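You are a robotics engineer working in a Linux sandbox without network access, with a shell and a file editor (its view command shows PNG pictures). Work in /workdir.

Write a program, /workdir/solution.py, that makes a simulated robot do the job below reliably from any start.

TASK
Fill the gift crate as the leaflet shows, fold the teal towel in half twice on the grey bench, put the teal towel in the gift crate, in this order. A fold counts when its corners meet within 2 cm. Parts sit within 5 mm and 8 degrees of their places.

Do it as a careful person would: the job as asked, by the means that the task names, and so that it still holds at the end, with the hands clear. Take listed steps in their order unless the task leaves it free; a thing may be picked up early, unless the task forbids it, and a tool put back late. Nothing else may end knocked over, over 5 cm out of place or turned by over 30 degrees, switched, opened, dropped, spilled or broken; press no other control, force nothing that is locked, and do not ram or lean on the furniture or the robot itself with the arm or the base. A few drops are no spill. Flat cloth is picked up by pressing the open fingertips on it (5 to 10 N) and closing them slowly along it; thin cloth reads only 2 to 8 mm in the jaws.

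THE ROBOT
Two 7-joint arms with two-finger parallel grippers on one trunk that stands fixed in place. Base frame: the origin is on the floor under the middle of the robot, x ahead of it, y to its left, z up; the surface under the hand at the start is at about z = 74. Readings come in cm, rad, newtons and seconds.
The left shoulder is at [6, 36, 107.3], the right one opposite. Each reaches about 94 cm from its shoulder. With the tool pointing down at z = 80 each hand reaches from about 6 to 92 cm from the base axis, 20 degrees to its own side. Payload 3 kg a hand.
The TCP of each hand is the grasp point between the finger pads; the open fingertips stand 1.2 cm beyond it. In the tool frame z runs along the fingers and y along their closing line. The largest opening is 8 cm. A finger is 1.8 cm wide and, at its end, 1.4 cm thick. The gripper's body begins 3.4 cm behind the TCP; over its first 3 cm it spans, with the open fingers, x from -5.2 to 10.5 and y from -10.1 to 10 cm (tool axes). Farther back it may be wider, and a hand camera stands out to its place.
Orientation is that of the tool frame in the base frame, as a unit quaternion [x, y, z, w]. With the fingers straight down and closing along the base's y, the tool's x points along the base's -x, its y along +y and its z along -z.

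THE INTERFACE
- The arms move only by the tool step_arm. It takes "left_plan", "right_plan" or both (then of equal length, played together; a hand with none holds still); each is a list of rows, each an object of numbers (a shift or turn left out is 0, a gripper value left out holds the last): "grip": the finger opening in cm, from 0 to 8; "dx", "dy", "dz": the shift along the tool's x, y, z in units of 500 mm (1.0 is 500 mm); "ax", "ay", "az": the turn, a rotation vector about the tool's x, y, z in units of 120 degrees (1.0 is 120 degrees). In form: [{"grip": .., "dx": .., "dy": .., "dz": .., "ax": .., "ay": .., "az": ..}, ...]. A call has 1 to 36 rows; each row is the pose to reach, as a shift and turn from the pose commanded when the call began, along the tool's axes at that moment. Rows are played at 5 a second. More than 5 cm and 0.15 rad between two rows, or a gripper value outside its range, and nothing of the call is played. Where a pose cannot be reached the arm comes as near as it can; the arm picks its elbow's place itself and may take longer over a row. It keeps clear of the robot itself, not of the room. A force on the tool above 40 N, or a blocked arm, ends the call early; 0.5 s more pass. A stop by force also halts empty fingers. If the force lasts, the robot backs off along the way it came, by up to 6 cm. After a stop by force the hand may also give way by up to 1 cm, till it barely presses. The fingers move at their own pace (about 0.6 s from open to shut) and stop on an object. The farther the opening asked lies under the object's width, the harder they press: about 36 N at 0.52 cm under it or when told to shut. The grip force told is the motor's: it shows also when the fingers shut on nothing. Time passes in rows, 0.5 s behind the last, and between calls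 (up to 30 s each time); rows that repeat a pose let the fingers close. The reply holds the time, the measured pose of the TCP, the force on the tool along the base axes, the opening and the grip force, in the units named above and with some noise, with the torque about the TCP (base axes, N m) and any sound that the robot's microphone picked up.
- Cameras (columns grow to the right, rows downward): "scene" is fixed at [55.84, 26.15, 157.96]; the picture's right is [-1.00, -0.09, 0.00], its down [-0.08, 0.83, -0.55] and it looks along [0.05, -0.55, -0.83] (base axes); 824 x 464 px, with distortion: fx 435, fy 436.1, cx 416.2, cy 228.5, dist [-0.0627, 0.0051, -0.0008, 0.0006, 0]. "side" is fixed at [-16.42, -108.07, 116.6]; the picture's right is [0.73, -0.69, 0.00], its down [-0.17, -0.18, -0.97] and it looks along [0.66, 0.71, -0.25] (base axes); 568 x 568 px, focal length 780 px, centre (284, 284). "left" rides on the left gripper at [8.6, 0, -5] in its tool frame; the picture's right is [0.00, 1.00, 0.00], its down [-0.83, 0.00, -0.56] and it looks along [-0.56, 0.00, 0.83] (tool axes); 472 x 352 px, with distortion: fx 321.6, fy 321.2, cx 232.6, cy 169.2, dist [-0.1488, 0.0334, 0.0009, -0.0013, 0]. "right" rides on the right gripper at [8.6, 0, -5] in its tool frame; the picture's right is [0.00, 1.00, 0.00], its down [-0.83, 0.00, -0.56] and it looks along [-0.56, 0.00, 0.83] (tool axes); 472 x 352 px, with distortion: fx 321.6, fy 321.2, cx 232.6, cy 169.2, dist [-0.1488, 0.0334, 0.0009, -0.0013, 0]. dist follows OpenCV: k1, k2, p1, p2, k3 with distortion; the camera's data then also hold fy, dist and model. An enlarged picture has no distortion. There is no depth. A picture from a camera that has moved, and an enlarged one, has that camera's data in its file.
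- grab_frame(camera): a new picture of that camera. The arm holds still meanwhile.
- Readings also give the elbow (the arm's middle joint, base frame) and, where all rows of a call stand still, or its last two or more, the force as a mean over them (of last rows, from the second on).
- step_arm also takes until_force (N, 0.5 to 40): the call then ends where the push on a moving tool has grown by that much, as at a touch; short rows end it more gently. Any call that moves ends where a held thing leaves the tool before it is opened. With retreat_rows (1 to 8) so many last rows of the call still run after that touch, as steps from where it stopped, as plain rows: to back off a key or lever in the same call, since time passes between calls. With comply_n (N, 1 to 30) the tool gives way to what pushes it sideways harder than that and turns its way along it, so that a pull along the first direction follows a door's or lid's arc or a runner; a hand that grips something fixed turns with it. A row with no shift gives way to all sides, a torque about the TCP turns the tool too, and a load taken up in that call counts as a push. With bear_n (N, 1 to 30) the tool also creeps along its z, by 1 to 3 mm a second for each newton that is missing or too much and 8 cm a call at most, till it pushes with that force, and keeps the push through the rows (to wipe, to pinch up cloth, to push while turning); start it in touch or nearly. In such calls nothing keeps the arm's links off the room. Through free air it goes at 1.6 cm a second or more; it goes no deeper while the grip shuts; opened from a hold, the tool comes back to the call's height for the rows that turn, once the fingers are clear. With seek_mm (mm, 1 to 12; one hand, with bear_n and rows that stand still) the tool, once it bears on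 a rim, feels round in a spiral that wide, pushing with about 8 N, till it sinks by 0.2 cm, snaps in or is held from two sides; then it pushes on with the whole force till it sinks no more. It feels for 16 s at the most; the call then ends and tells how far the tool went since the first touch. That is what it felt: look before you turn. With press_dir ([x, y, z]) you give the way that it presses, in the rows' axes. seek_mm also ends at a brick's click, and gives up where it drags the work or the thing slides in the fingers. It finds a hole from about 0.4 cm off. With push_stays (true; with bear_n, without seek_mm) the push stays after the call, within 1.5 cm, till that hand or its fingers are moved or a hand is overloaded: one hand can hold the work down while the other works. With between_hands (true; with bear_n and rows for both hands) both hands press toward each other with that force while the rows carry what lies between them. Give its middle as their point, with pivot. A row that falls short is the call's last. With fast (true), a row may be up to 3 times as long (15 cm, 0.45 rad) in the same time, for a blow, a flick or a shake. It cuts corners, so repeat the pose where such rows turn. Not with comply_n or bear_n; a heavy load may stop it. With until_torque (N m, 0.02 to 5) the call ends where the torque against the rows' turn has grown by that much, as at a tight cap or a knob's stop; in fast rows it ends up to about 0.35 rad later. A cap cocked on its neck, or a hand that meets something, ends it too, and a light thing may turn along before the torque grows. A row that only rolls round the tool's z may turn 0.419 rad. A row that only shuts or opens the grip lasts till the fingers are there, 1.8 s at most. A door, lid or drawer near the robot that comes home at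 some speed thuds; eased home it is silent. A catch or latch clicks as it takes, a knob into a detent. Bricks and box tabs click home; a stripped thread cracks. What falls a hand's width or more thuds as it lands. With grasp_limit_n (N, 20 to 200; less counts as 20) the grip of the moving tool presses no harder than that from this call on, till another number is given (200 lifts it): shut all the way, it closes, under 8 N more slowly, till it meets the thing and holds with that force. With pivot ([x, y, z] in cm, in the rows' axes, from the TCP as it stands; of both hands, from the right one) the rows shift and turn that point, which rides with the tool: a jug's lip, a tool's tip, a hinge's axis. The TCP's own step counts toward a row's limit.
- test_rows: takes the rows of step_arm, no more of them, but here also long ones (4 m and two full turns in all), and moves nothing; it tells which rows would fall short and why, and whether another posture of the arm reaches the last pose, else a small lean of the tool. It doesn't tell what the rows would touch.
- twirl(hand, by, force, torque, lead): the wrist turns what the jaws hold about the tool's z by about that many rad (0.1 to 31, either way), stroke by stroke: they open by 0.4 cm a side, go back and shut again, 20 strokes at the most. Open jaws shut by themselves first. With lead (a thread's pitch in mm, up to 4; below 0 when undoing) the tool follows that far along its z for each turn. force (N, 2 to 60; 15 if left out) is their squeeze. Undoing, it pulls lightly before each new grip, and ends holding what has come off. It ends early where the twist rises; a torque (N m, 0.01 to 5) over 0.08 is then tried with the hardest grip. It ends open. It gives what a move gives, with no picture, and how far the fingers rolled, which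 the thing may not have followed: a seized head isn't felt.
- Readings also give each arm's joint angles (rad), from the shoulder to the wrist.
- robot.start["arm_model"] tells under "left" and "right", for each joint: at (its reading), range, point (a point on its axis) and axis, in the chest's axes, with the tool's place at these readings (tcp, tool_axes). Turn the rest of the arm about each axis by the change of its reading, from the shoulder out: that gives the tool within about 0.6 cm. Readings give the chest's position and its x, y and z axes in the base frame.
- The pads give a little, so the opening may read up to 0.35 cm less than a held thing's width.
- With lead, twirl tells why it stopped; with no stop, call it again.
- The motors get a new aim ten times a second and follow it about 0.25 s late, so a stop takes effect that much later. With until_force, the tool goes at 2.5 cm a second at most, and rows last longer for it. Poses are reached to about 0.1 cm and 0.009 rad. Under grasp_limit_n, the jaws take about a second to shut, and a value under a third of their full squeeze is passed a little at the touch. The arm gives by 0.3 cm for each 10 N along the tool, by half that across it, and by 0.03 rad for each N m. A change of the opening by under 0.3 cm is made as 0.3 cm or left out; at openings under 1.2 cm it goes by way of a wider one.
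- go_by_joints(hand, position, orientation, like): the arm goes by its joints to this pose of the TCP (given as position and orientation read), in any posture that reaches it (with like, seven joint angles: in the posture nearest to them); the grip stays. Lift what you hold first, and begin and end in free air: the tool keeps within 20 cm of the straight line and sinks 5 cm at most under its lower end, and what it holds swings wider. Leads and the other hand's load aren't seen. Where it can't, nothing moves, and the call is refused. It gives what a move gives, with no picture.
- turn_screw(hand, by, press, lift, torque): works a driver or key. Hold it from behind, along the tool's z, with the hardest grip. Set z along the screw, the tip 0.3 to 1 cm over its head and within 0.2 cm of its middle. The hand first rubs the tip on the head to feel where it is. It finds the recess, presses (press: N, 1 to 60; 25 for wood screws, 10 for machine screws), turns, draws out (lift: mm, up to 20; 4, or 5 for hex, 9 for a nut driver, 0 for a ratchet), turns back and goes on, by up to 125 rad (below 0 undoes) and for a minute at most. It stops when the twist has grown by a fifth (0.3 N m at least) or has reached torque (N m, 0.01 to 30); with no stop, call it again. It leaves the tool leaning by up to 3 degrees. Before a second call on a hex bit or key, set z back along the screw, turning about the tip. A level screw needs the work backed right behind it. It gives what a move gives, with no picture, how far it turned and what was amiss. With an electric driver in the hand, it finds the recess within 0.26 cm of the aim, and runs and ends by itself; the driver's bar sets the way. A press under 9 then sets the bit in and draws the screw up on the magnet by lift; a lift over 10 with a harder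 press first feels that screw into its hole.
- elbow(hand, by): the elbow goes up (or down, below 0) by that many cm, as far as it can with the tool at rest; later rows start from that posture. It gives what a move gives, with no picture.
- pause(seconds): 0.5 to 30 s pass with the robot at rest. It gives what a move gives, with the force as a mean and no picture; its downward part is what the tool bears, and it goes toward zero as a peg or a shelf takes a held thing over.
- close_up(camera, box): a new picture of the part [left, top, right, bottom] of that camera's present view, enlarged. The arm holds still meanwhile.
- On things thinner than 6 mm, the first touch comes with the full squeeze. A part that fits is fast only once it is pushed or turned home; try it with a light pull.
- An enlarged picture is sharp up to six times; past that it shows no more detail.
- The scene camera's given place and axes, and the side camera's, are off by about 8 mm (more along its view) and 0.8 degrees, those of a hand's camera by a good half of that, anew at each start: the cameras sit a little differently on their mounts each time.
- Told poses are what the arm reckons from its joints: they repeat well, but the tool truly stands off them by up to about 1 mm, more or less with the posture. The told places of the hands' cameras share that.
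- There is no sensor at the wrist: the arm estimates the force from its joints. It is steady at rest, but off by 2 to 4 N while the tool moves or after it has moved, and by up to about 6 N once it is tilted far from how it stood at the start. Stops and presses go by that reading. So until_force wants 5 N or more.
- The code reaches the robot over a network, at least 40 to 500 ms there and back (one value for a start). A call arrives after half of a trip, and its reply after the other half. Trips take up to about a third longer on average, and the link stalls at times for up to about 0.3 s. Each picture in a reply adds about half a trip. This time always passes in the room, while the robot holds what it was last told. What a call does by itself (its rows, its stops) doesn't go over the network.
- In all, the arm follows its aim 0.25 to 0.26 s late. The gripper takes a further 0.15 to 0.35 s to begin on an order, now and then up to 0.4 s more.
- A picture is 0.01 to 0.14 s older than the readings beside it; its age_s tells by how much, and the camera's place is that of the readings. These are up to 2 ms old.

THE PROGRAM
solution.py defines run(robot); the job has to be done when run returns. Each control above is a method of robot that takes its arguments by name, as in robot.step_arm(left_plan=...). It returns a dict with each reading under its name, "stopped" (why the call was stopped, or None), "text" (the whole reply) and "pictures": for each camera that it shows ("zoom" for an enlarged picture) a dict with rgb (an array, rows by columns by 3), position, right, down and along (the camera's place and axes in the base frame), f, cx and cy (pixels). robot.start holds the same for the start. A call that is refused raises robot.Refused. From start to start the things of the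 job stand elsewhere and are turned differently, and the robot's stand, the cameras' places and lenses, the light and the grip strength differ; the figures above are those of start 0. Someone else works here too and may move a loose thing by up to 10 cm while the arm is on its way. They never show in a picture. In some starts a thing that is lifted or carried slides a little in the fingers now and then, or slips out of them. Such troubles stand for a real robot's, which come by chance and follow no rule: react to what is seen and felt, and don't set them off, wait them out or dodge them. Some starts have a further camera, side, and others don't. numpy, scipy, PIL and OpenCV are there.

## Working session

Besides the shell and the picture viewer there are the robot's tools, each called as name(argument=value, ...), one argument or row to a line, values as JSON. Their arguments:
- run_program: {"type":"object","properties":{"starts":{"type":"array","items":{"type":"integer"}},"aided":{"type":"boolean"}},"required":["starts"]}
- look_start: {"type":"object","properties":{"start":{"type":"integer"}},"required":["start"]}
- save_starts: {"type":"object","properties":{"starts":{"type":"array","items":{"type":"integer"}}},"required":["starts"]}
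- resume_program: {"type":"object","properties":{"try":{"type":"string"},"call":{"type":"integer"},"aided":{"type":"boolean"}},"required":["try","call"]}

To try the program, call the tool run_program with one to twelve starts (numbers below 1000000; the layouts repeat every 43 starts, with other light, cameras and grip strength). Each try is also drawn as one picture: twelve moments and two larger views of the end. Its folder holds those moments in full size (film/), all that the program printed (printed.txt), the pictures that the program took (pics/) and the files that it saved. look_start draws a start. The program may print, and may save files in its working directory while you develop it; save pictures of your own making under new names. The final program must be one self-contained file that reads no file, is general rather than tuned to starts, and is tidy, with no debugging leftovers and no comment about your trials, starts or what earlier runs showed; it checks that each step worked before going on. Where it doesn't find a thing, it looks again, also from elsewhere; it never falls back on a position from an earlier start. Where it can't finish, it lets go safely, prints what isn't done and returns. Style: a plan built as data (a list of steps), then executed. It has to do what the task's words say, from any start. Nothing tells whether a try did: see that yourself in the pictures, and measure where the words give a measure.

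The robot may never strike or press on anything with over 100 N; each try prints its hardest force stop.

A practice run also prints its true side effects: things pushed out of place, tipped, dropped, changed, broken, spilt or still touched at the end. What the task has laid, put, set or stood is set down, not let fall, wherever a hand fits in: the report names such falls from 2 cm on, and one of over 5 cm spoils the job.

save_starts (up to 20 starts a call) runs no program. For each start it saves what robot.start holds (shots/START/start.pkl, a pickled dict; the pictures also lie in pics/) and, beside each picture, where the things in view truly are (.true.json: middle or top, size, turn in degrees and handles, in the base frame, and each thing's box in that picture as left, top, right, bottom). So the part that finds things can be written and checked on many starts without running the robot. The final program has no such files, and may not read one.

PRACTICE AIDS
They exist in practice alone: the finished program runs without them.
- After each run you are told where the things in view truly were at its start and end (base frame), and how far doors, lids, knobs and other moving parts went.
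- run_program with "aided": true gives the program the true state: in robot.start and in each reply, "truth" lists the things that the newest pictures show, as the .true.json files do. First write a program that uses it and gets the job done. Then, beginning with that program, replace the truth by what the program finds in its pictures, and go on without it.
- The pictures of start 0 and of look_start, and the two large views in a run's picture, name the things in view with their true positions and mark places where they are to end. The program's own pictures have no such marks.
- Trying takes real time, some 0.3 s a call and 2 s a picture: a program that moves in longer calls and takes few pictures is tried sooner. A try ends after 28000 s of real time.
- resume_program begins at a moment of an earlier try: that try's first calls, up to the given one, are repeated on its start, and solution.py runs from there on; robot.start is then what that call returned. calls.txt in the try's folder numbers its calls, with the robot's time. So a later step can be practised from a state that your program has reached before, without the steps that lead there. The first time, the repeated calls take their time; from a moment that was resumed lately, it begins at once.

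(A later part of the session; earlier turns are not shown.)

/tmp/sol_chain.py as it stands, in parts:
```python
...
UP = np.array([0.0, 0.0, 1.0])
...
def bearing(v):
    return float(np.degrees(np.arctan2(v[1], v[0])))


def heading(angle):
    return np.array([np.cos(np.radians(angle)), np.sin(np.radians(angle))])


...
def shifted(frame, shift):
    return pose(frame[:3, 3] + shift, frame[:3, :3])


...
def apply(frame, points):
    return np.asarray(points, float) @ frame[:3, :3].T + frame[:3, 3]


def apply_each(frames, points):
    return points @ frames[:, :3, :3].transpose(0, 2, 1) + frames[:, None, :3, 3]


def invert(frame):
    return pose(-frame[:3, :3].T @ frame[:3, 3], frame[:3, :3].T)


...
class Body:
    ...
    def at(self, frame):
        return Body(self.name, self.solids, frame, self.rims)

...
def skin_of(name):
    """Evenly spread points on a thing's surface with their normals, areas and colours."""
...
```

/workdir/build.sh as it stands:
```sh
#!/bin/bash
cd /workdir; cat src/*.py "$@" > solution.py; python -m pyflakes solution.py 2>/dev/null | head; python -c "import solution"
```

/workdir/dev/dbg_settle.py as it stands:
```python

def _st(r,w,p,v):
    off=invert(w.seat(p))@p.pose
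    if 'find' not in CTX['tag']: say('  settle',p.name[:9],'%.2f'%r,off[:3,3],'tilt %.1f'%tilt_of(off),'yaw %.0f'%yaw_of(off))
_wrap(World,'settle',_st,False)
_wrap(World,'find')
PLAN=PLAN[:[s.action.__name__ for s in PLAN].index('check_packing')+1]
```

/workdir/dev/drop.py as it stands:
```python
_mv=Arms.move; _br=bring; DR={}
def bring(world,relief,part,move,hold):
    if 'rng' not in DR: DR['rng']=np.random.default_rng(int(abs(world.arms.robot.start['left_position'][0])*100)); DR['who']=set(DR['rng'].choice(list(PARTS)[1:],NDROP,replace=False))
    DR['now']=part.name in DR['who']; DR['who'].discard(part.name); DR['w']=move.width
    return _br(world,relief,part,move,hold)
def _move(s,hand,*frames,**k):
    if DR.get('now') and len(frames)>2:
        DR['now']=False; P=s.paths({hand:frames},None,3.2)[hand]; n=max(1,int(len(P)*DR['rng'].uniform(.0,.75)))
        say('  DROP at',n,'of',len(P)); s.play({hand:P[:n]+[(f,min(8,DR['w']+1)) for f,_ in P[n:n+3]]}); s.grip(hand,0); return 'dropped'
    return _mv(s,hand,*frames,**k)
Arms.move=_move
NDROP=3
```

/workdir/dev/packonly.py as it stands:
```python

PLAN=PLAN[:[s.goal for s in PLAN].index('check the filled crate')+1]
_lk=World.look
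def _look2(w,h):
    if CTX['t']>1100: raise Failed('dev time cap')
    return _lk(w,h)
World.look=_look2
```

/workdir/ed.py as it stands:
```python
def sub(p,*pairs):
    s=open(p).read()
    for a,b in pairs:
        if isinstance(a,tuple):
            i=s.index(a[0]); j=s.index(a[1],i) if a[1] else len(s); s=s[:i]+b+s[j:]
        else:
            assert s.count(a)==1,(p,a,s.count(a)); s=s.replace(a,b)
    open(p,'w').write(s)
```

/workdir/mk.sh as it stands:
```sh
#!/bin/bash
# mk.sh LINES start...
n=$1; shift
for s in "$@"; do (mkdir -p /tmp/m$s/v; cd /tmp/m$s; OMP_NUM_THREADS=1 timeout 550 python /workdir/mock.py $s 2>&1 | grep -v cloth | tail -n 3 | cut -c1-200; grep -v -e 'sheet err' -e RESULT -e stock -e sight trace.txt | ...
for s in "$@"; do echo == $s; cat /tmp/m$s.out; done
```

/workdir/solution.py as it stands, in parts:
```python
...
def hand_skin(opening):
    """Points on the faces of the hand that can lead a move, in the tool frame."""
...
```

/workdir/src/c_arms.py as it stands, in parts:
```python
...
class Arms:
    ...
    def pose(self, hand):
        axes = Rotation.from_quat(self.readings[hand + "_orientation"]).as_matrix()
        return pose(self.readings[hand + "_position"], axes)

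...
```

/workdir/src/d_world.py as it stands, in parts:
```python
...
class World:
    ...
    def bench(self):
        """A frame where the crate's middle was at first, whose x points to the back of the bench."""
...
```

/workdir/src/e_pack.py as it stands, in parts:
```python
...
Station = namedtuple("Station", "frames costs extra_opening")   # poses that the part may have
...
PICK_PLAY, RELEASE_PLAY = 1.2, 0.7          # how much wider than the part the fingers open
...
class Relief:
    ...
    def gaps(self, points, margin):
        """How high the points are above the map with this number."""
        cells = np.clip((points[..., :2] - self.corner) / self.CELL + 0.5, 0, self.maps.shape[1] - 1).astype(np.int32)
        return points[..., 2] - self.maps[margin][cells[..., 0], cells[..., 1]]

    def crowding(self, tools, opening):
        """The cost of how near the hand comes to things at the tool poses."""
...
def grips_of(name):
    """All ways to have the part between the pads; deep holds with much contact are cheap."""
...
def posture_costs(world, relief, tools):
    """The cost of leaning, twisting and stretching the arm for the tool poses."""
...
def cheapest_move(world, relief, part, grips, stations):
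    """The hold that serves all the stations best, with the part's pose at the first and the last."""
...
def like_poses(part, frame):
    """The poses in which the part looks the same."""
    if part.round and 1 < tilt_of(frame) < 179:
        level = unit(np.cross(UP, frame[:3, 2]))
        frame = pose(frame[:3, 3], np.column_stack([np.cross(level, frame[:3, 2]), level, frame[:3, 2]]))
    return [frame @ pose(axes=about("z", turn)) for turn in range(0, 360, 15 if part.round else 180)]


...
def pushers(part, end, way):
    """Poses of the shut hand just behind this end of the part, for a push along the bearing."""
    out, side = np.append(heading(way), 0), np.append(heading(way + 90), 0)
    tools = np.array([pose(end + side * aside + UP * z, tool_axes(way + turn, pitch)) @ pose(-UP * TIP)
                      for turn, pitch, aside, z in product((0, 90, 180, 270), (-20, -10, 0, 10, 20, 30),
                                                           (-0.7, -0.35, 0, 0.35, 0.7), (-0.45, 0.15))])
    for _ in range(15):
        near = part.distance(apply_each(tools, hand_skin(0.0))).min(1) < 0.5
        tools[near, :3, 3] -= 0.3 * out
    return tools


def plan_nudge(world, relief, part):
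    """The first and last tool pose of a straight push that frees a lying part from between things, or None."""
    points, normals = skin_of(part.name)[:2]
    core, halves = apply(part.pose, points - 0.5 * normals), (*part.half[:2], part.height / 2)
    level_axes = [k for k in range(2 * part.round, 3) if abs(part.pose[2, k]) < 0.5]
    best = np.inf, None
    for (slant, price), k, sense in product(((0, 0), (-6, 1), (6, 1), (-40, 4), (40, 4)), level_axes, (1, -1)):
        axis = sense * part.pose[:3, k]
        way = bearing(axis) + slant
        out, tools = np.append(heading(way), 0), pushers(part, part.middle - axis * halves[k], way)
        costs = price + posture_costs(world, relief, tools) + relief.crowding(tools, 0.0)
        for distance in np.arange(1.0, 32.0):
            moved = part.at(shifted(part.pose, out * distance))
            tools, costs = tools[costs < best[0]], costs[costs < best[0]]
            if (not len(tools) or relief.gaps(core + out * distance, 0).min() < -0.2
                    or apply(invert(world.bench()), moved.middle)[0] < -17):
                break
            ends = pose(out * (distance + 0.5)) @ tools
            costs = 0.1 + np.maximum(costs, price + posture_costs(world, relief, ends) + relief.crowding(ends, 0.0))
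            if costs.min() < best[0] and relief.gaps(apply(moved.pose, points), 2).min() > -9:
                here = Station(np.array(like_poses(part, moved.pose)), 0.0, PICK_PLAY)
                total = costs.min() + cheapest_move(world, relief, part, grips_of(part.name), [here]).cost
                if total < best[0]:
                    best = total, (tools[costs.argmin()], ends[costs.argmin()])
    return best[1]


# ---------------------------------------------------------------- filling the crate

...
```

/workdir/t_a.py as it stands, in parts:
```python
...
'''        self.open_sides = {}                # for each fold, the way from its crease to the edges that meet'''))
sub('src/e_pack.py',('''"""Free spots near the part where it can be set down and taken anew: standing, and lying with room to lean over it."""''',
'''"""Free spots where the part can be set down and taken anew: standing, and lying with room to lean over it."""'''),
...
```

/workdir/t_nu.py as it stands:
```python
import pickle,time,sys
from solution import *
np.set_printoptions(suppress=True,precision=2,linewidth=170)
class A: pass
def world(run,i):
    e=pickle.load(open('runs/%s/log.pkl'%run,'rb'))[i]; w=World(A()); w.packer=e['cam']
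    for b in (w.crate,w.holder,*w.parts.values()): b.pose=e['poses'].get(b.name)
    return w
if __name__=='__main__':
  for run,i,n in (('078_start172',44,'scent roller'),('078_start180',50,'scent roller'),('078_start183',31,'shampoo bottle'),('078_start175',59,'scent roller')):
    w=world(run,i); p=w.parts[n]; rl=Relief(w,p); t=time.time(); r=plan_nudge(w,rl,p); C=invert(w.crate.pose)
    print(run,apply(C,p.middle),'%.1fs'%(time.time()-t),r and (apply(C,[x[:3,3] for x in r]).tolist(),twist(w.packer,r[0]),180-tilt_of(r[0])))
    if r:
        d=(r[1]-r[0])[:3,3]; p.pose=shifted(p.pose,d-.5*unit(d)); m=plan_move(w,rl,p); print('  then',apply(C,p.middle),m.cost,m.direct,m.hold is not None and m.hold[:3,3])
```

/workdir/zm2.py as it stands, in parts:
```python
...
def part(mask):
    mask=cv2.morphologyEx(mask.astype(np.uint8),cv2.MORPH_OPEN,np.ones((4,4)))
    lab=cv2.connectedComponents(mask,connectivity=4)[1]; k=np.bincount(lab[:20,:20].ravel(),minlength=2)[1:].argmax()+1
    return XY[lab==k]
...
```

```bash
cd /workdir; grep -l -i "drop\|fell" runs/0[5-7]*/printed.txt | head -30; grep -h LOST runs/0[3-7]*/trace.txt | awk '{print $3,$4}' | sort | uniq -c; grep -l LOST runs/*/trace.txt | tr '\n' ' '
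```

```text
      5 body wash
      8 hand crea
      4 lip balm
      5 lotion bo
      7 nail brus
      6 scent rol
      5 shampoo b
      4 soap cart
runs/030_start100/trace.txt runs/030_start106/trace.txt runs/030_start107/trace.txt runs/030_start108/trace.txt runs/030_start109/trace.txt runs/030_start110/trace.txt runs/030_start112/trace.txt runs/030_start113/trace.txt runs/054_start11/trace.txt runs/073_start165/trace.txt runs/078_start170/trace.txt runs/078_start171/trace.txt runs/078_start172/trace.txt runs/078_start175/trace.txt runs/078_start180/trace.txt runs/078_start183/trace.txt runs/078_start195/trace.txt runs/078_start197/trace.txt 
```

```bash
cd /workdir && python - <<'E'
from ed import sub
s=open('src/e_pack.py').read()
a=s.index('def plan_nudge'); b=s.index('# ---------------------------------------------------------------- filling')
new='''def plan_nudge(world, relief, part):
    """The first and last tool pose of a straight push that frees a lying part from between things, or None."""
    halves, best = np.array([*part.half[:2], part.height / 2]), (np.inf, None)
    core = apply(pose(part.middle, part.pose[:3, :3] * np.maximum(1 - 0.5 / halves, 0)),
                 skin_of(part.name)[0] - UP * halves[2])
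    level_axes = [k for k in range(2 * part.round, 3) if abs(part.pose[2, k]) < 0.5]
    for (slant, price), k, sense in product(((0, 0), (-6, 1), (6, 1), (-40, 4), (40, 4)), level_axes, (1, -1)):
        axis = sense * part.pose[:3, k]
        way = bearing(axis) + slant
        out, tools = np.append(heading(way), 0), pushers(part, part.middle - axis * halves[k], way)
        costs = price + posture_costs(world, relief, tools) + relief.crowding(tools, 0.0)
        for distance in range(1, 32):
            moved = shifted(part.pose, out * distance)
            tools, costs = tools[costs < best[0]], costs[costs < best[0]]
            if (not len(tools) or relief.gaps(core + out * distance, 0).min() < -0.2
                    or apply(invert(world.bench()), part.at(moved).middle)[0] < -17):
                break
            ends = pose(out * (distance + 0.5)) @ tools
            costs = 0.1 + np.maximum(costs, price + posture_costs(world, relief, ends) + relief.crowding(ends, 0.0))
            if distance % 3 == 0 and costs.min() < best[0]:
                here = Station(np.array(like_poses(part, moved)), 0.0, PICK_PLAY)
                total = costs.min() + cheapest_move(world, relief, part, grips_of(part.name), [here]).cost
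                if total < best[0]:
                    best = total, (tools[costs.argmin()], ends[costs.argmin()])
    return best[1]


'''
open('src/e_pack.py','w').write(s[:a]+new+s[b:])
E
./build.sh; python t_nu.py; cat src/c_arms.py
```

```text
078_start172 [ -9.4  -13.7    0.92] 25.0s ([[-3.3118088101066334, -13.281283533993726, 2.2660060212929665], [-9.796401553540825, -13.728560785600617, 2.266115546584743]], np.float64(-89.55371745370203), 0.0)
  then [-15.38 -14.11   0.92] 14.267438567724735 False [0.7 0.  7.1]
078_start180 [ -3.96 -12.38   0.94] 20.6s ([[2.135355699923707, -12.95863853790856, 2.2920731228916367], [-10.358572800316317, -13.34819012338449, 2.2925126037089143]], np.float64(86.2442675692455), 1.2074182791366184e-06)
  then [-15.96 -12.75   0.94] 14.32396147711997 False [-0.7  0.   1.1]
078_start183 [  6.6  -12.64   2.33] 41.4s ([[-0.5049486760157649, -12.78661841484531, 3.6636488689620847], [8.99505132030199, -12.786389860105746, 3.663515732098034]], np.float64(85.63784644437837), 10.000000000000028)
  then [ 15.6  -12.64   2.33] 16.811010693946884 False [-0.7  0.   6.1]
078_start175 [8.03 0.79 3.96] 9.7s None
# ---------------------------------------------------------------- the arms

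ROW_SHIFT, ROW_TURN, MOST_ROWS = 4.0, 0.13, 36
WRIST_MIDDLE, WRIST_RANGE = {"left": -45.0, "right": 45.0}, 160.0
UPPER_ARM, FOREARM, TRUNK = 32.66, 39.28, 14.5
HAND_POINTS = np.array([(0, 0, -24), (0, 0, -19), (0, 0, -13), (0, -6, -7), (0, 6, -7), (6.5, 0, -7.5)])
SAFE_Z = BENCH_Z + 17.0                     # an empty hand clears everything from here up


def azimuth(hand, position):
    return bearing(np.asarray(position)[:2] - SHOULDER[hand][:2])


def twist(hand, tools):
    """The yaw of the tool poses, counted from the direction in which the arm reaches."""
    way, axes = tools[..., :2, 3] - SHOULDER[hand][:2], tools[..., :3, :3] @ FINGERS_DOWN
    yaw = np.arctan2(axes[..., 1, 0] - axes[..., 0, 1], axes[..., 0, 0] + axes[..., 1, 1])
    return wrap(np.degrees(yaw - np.arctan2(way[..., 1], way[..., 0])) - WRIST_MIDDLE[hand]) + WRIST_MIDDLE[hand]


def wrist(hand, tools):
    """Where the wrist is for the tool poses: it stands off the tool's axis toward the shoulder."""
    fingers = tools[..., :3, 2]
    flange = tools[..., :3, 3] - 20.7 * fingers
    way = flange - SHOULDER[hand]
    return flange - 8.8 * unit(way - (way * fingers).sum(-1, keepdims=True) * fingers)


def spare_reach(hand, tools):
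    """How much farther the arm could stretch or bend at the tool poses; below 0 it cannot get there.

    A wrist that is nearly straight cannot lean the hand sideways without rolling over.
    """
    way, fingers = wrist(hand, tools) - SHOULDER[hand], tools[..., :3, 2]
    span, level = np.linalg.norm(way, axis=-1), way[..., :2]
    forearm = np.arctan2(-way[..., 2], np.linalg.norm(level, axis=-1)) + np.arccos(
        np.minimum((span ** 2 + FOREARM ** 2 - UPPER_ARM ** 2) / (2 * span * FOREARM), 1))
    bend = np.degrees(np.arctan2(-fingers[..., 2], (fingers[..., :2] * unit(level)).sum(-1)) - forearm)
    sideways = np.degrees(np.abs((fingers[..., 1::-1] * (1, -1) * unit(level)).sum(-1)))
    past = np.clip(-unit(level) @ SHOULDER[hand][:2], 0, np.linalg.norm(level, axis=-1))[..., None] * unit(level)
    spare = np.min([UPPER_ARM + FOREARM - span, span - 19.0, (bend - 0.6 * sideways + 6) / 3,
                    np.linalg.norm(SHOULDER[hand][:2] + past, axis=-1) - TRUNK], axis=0)
    return np.where(np.abs(twist(hand, tools) - WRIST_MIDDLE[hand]) < WRIST_RANGE, spare, -10.0)


def skeleton(hand, tools):
    """Points along the forearm, the wrist and the hand at the tool poses, with the elbow at its highest."""
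    joint = wrist(hand, tools)
    span = np.linalg.norm(joint - SHOULDER[hand], axis=-1, keepdims=True)
    way = (joint - SHOULDER[hand]) / span
    along = np.minimum((span ** 2 + UPPER_ARM ** 2 - FOREARM ** 2) / (2 * span), UPPER_ARM)
    elbow = SHOULDER[hand] + along * way + np.sqrt(UPPER_ARM ** 2 - along ** 2) * unit(UP - way[:, 2:] * way)
    forearm = np.linspace(elbow, joint, 7, axis=1)
    return np.concatenate([forearm, apply_each(tools, HAND_POINTS)], axis=1)


def arm_gaps(tools):
    """How far the arms keep apart, for each pair of the left and the right hand's tool poses."""
    a, b = (skeleton(hand, tools[hand]) for hand in HANDS)
    squares = (a ** 2).sum(-1)[:, :, None, None] + (b ** 2).sum(-1) - 2 * np.tensordot(a, b, (2, 2))
    return np.sqrt(np.maximum(squares.min((1, 3)), 0)) - 10.0


def coordinates(hand, tool):
    """Position, lean as a rotation vector, and yaw on the side that the wrist can turn to."""
    axis = np.cross(-UP, tool[:3, 2])
    lean = unit(axis) * np.arctan2(length(axis), -tool[2, 2])
    return np.r_[tool[:3, 3], lean, azimuth(hand, tool[:3, 3]) + twist(hand, tool)]


def between(hand, start, goal, count):
    """So many poses on the way to the goal, which is the last."""
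    steps = np.linspace(coordinates(hand, start), coordinates(hand, goal), count + 1)[1:]
    return [pose(x[:3], spin(x[3:6]) @ tool_axes(x[6])) for x in steps]


def row_count(hand, start, goal, shift, turn):
    step = coordinates(hand, goal) - coordinates(hand, start)
    swing = np.hypot(length(step[3:6]), np.radians(step[6]))
    return max(1, int(np.ceil(max(length(step[:3]) / shift, swing / turn))))


def viewpoint(hand, target, distance, turn=0.0, steepest=-20):
    """A tool pose from which the hand's camera sees the target, as steeply as the reach allows."""
    frames = []
    for pitch in (*range(steepest, 31, 10), *range(steepest - 10, -41, -10)):
        axes = tool_axes(azimuth(hand, target) + turn, pitch)
        frame = pose(target - axes @ (SIGHT * distance + LENS), axes)
        frames.append(at_height(frame, max(frame[2, 3], SAFE_Z + 3)))
    return max(frames, key=lambda frame: min(spare_reach(hand, frame), 2.5))


class Arms:
    """Moves the hands along lists of (pose, opening) and keeps the newest readings."""

    def __init__(self, robot):
        self.robot, self.readings, self.knocks = robot, dict(robot.start), 0

    def call(self, control, **arguments):
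        reply = getattr(self.robot, control)(**arguments)
        self.readings.update(reply)
        self.knocks += any(words in (reply.get("stopped") or "") for words in ("passed its limit", "something outside"))
        return reply

    def pose(self, hand):
        axes = Rotation.from_quat(self.readings[hand + "_orientation"]).as_matrix()
        return pose(self.readings[hand + "_position"], axes)

    def width(self, hand):
        return self.readings[hand + "_width"]

    def force(self, hand):
        return np.array(self.readings[hand + "_wrist_force"])

    @staticmethod
    def rows(start, path):
        rows, turn = [], np.zeros(3)
        for frame, opening in path:
            step = invert(start) @ frame
            short = spin_vector(step[:3, :3])
            turn = min(short, short - 2 * np.pi * unit(short), key=lambda vector: length(vector - turn))
            numbers = np.r_[step[:3, 3] / 50, turn / np.radians(120)]
            row = dict(zip(("dx", "dy", "dz", "ax", "ay", "az"), numbers.tolist()))
            if opening is not None:
                row["grip"] = float(np.clip(opening, 0, 8))
            rows.append(row)
        return rows

    def paths(self, goals, opening=None, shift=ROW_SHIFT, turn=ROW_TURN):
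        """Cuts the hands' equally long lists of goals into short rows that run in step."""
        paths = {hand: [] for hand in goals}
        for leg in range(len(next(iter(goals.values())))):
            ends = {hand: (frames[leg - 1] if leg else self.pose(hand), frames[leg]) for hand, frames in goals.items()}
            count = max(row_count(hand, *pair, shift, turn) for hand, pair in ends.items())
            for hand, pair in ends.items():
                paths[hand] += [(frame, opening) for frame in between(hand, *pair, count)]
        return paths

    def play(self, paths, starts=None, **options):
        """Returns None if all rows were played, else why not."""
        starts = starts or {hand: self.pose(hand) for hand in paths}
        for first in range(0, len(next(iter(paths.values()))), MOST_ROWS):
            part = {hand: path[first:first + MOST_ROWS] for hand, path in paths.items()}
            plans = {hand + "_plan": self.rows(starts[hand], path) for hand, path in part.items()}
            reply = self.call("step_arm", **plans, **options)
            if reply["stopped"] or "out of reach" in reply["text"]:
                return reply["stopped"] or "out of reach"
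            starts = {hand: path[-1][0] for hand, path in part.items()}
        return None

    def move(self, hand, *frames, opening=None, shift=ROW_SHIFT, **options):
        return self.play(self.paths({hand: frames}, opening, shift), **options)

    def can_reach(self, goals):
        paths = self.paths(goals, shift=40.0, turn=1.2)
        reply = self.robot.test_rows(**{hand + "_plan": self.rows(self.pose(hand), path)
                                        for hand, path in paths.items()})
        return not any("fall short" in key for key in reply)

    def route(self, hand, goal, z=SAFE_Z, start=None):
        """Up, across and down."""
        start = self.pose(hand) if start is None else start
        rise = [at_height(start, z)] if start[2, 3] < z - 0.5 else []
        over = [at_height(goal, z)] if goal[2, 3] < z - 0.5 else []
        return rise + over + [goal]

    def travel(self, hand, goal, opening=None, z=SAFE_Z):
        """Takes the empty hand to a pose in free air; returns whether it got there."""
        for stuck in (False, True):
            if self.pose(hand)[2, 3] < z - 3:
                self.move(hand, at_height(self.pose(hand), z))
            if stuck or self.is_wound(hand):
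                self.unwind(hand)
            if self.move(hand, *self.route(hand, goal, z), opening=opening) != "out of reach":
                break
        return length(self.pose(hand)[:3, 3] - goal[:3, 3]) < 1.0

    def is_wound(self, hand):
        joints = self.readings[hand + "_joint angles"]
        return abs(joints[2]) > 0.35 or abs(joints[4]) > 1.3

    def unwind(self, hand):
        """Brings an elbow that has swung aside, or a wrist that has rolled over, back to the usual posture."""
        self.raise_elbow(hand)
        tool = self.pose(hand)
        way, turn = azimuth(hand, tool[:3, 3]), np.clip(twist(hand, tool) - WRIST_MIDDLE[hand], -130, 130)
        place = SHOULDER[hand][:2] + np.clip(length((tool[:3, 3] - SHOULDER[hand])[:2]), 40, 70) * heading(way)
        easy = pose((*place, max(tool[2, 3], SAFE_Z + 9)), tool_axes(way + WRIST_MIDDLE[hand] + turn))
        if tool[2, 3] < SAFE_Z + 8:
            self.move(hand, easy)
        with suppress(self.robot.Refused):
            self.call("go_by_joints", hand=hand, position=easy[:3, 3].tolist(),
                      orientation=Rotation.from_matrix(easy[:3, :3]).as_quat().tolist(),
                      like=[-SIGN[hand] * np.radians(way), 0.0, 0.0, 2.0, 0.0, 1.0,
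                            SIGN[hand] * np.radians(WRIST_MIDDLE[hand] + turn)])

    def raise_elbow(self, hand):
        """Lifts an elbow that has swung aside while the hand stays where it is."""
        for _ in range(2):
            aside = heading(azimuth(hand, wrist(hand, self.pose(hand))) + 90)
            if abs((self.readings[hand + "_elbow"] - SHOULDER[hand])[:2] @ aside) > 8:
                with suppress(self.robot.Refused):
                    self.call("elbow", hand=hand, by=10)

    def grip(self, hand, opening):
        self.play({hand: [(self.pose(hand), opening)]})


def other(hand):
    return HANDS[1 - HANDS.index(hand)]
```

```bash
cd /workdir && OMP_NUM_THREADS=1 python -m cProfile -s cumtime t_nu.py | head -30 | cut -c1-150; nproc; python -c "
from solution import *
print(hand_skin(0.0).shape)"
```

```text
078_start172 [ -9.4  -13.7    0.92] 22.0s ([[-3.3118088101066334, -13.281283533993726, 2.2660060212929665], [-9.796401553540825, -13.728560785600617, 
  then [-15.38 -14.11   0.92] 14.267438567724735 False [0.7 0.  7.1]
078_start180 [ -3.96 -12.38   0.94] 14.0s ([[2.135355699923707, -12.95863853790856, 2.2920731228916367], [-10.358572800316317, -13.34819012338449, 2.2
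  then [-15.96 -12.75   0.94] 14.32396147711997 False [-0.7  0.   1.1]
078_start183 [  6.6  -12.64   2.33] 31.0s ([[-0.5049486760157649, -12.78661841484531, 3.6636488689620847], [8.99505132030199, -12.786389860105746, 3.6
  then [ 15.6  -12.64   2.33] 16.811010693946884 False [-0.7  0.   6.1]
078_start175 [8.03 0.79 3.96] 9.1s None
         2481420 function calls (2466192 primitive calls) in 83.861 seconds

   Ordered by: cumulative time

   ncalls  tottime  percall  cumtime  percall filename:lineno(function)
    395/1    0.008    0.000   83.862   83.862 {built-in method builtins.exec}
        1    0.005    0.005   83.862   83.862 t_nu.py:1(<module>)
        4    0.018    0.004   76.096   19.024 solution.py:1418(plan_nudge)
     5433   15.865    0.003   48.539    0.009 solution.py:153(distance)
       40    0.165    0.004   41.445    1.036 solution.py:1406(pushers)
       55    1.305    0.024   35.807    0.651 solution.py:1300(cheapest_move)
    64447   24.760    0.000   24.760    0.000 {method 'reduce' of 'numpy.ufunc' objects}
     5309    1.439    0.000   21.141    0.004 solution.py:1234(crowding)
    11269    0.047    0.000   16.674    0.001 {method 'max' of 'numpy.ndarray' objects}
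    11269    0.019    0.000   16.627    0.001 _methods.py:41(_amax)
    16564   14.314    0.001   16.241    0.001 solution.py:1229(gaps)
    14740    2.172    0.000    9.299    0.001 _linalg.py:2623(norm)
    11820    6.897    0.001    6.935    0.001 solution.py:93(apply_each)
        3    0.001    0.000    4.908    1.636 solution.py:1363(plan_move)
     6301    4.515    0.001    4.523    0.001 solution.py:89(apply)
      280    0.480    0.002    3.074    0.011 solution.py:1284(posture_costs)
     9117    2.657    0.000    2.682    0.000 shape_base.py:380(stack)
       57    0.008    0.000    2.469    0.043 __init__.py:1(<module>)
2
(1408, 3)
```

```bash
cd /workdir && python - <<'E'
from ed import sub
sub('src/e_pack.py',('''    for _ in range(15):
        near = part.distance(apply_each(tools, hand_skin(0.0))).min(1) < 0.5
        tools[near, :3, 3] -= 0.3 * out
''','''    near = np.arange(len(tools))
    while len(near):
        near = near[part.distance(apply_each(tools[near], hand_skin(0.0))).min(1) < 0.5]
        tools[near, :3, 3] -= 0.3 * out
'''))
E
./build.sh; python t_nu.py | cut -c1-80; ./build.sh dev/hook.py dev/dbg_settle.py && ./mk.sh 14 0 17
```

```text
078_start172 [ -9.4  -13.7    0.92] 32.6s ([[-3.3118088101066334, -13.2812835339
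  then [-15.38 -14.11   0.92] 14.267438567724735 False [0.7 0.  7.1]
078_start180 [ -3.96 -12.38   0.94] 19.7s ([[2.135355699923707, -12.958638537908
  then [-15.96 -12.75   0.94] 14.32396147711997 False [-0.7  0.   1.1]
078_start183 [  6.6  -12.64   2.33] 39.3s ([[-0.5049486760157649, -12.7866184148
  then [ 15.6  -12.64   2.33] 16.811010693946884 False [-0.7  0.   6.1]
078_start175 [8.03 0.79 3.96] 6.3s None
== 0
   release soap carton [-0.02 -0.01  0.42] tilt 0.0 t 178
All steps were carried out.
calls 143 pics 39 67s
gift card c0.2 w6.0 [ 0.35  0.   -3.  ] tw6 l0 tw-12 l0 direct dz0.0
  STOP ['bring'] force ([80.81428985121981, -25.1801366471662, 82.79991521957272], 0, [-0.0, 0.0, 0.0])
hand crea c4.4 w4.4 [0.35 0.   0.  ] tw2 l0 tw7 l0 direct dz1.2
lotion bo c1.9 w3.2 [ 0.  0. -3.] tw-34 l18 tw18 l18 direct dz0.0
  STOP ['bring'] force ([76.23740156692925, -26.556289631458352, 80.80137003677144], 0, [-0.0, 0.0, 0.0])
body wash c1.9 w3.2 [ 0.  0. -3.] tw3 l8 tw-75 l9 direct dz0.0
  STOP ['bring'] force ([76.5584190425382, -21.682458643772968, 80.80237495089989], 0, [-0.0, 0.0, 0.0])
shampoo b c1.3 w3.2 [ 0.  0. -3.] tw-1 l0 tw70 l0 direct dz0.0
  STOP ['bring'] force ([76.89448924038076, -16.77695279889645, 80.80788410247425], 0, [-0.0, 0.0, 0.0])
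nail brus c1.6 w2.0 [-0.   -0.35 -0.9 ] tw-10 l0 tw82 l0 direct dz0.0
  STOP ['bring'] force ([69.81980699151886, -31.866203040588864, 79.30058954877774], 0, [-0.0, 0.0, 0.0])
lip balm c0.3 w1.9 [ 0.   0.  -1.8] tw58 l0 tw0 l0 direct dz0.0
  STOP ['bring'] force ([70.50237503884799, -22.76219446820286, 79.8017497090301], 0, [-0.0, 0.0, 0.0])
scent rol c0.6 w1.9 [ 0.   0.  -1.5] tw-5 l8 tw47 l8 direct dz0.0
== 17
   release soap carton [-0.02  0.    0.01] tilt 0.1 t 179
All steps were carried out.
calls 143 pics 39 72s
gift card c3.2 w6.0 [0. 0. 0.] tw2 l27 tw-8 l27 direct dz0.0
  STOP ['bring'] force ([91.36936291320102, -18.234478959449874, 85.80018419568762], 0, [-0.0, 0.0, 0.0])
hand crea c5.5 w4.4 [0.  0.  0.3] tw6 l17 tw-4 l18 direct dz1.2
lotion bo c1.9 w3.2 [ 0.  0. -3.] tw-36 l18 tw22 l18 direct dz0.0
  STOP ['bring'] force ([87.3499249272004, -20.139469056682334, 80.80149516444874], 0, [-0.0, 0.0, 0.0])
body wash c2.6 w3.2 [-0.7  0.  -3.3] tw-78 l18 tw-41 l18 direct dz0.0
  STOP ['bring'] force ([86.463291568506, -14.949332221207618, 80.50276816377577], 0, [-0.0, 0.0, 0.0])
shampoo b c3.7 w3.2 [-0.7  0.  -3.3] tw4 l26 tw-44 l27 direct dz0.0
  STOP ['bring'] force ([86.1892260653302, -10.048516643527536, 80.50204664864485], 0, [-0.0, 0.0, 0.0])
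nail brus c1.5 w2.0 [ 0.   0.  -0.9] tw32 l0 tw85 l0 direct dz0.0
  STOP ['bring'] force ([81.61798076460106, -25.855745427278865, 79.30125613463336], 0, [-0.0, 0.0, 0.0])
lip balm c0.2 w1.9 [ 0.   0.  -1.8] tw-5 l0 tw3 l0 direct dz0.0
  STOP ['bring'] force ([81.18360192275642, -17.07064236781394, 79.80082952395907], 0, [-0.0, 0.0, 0.0])
scent rol c0.5 w1.9 [ 0.35  0.   -1.5 ] tw-6 l0 tw51 l0 direct dz0.0
```

```bash
cd /workdir && ./build.sh dev/hook.py dev/drop.py dev/packonly.py
```

```text
(no output)
```

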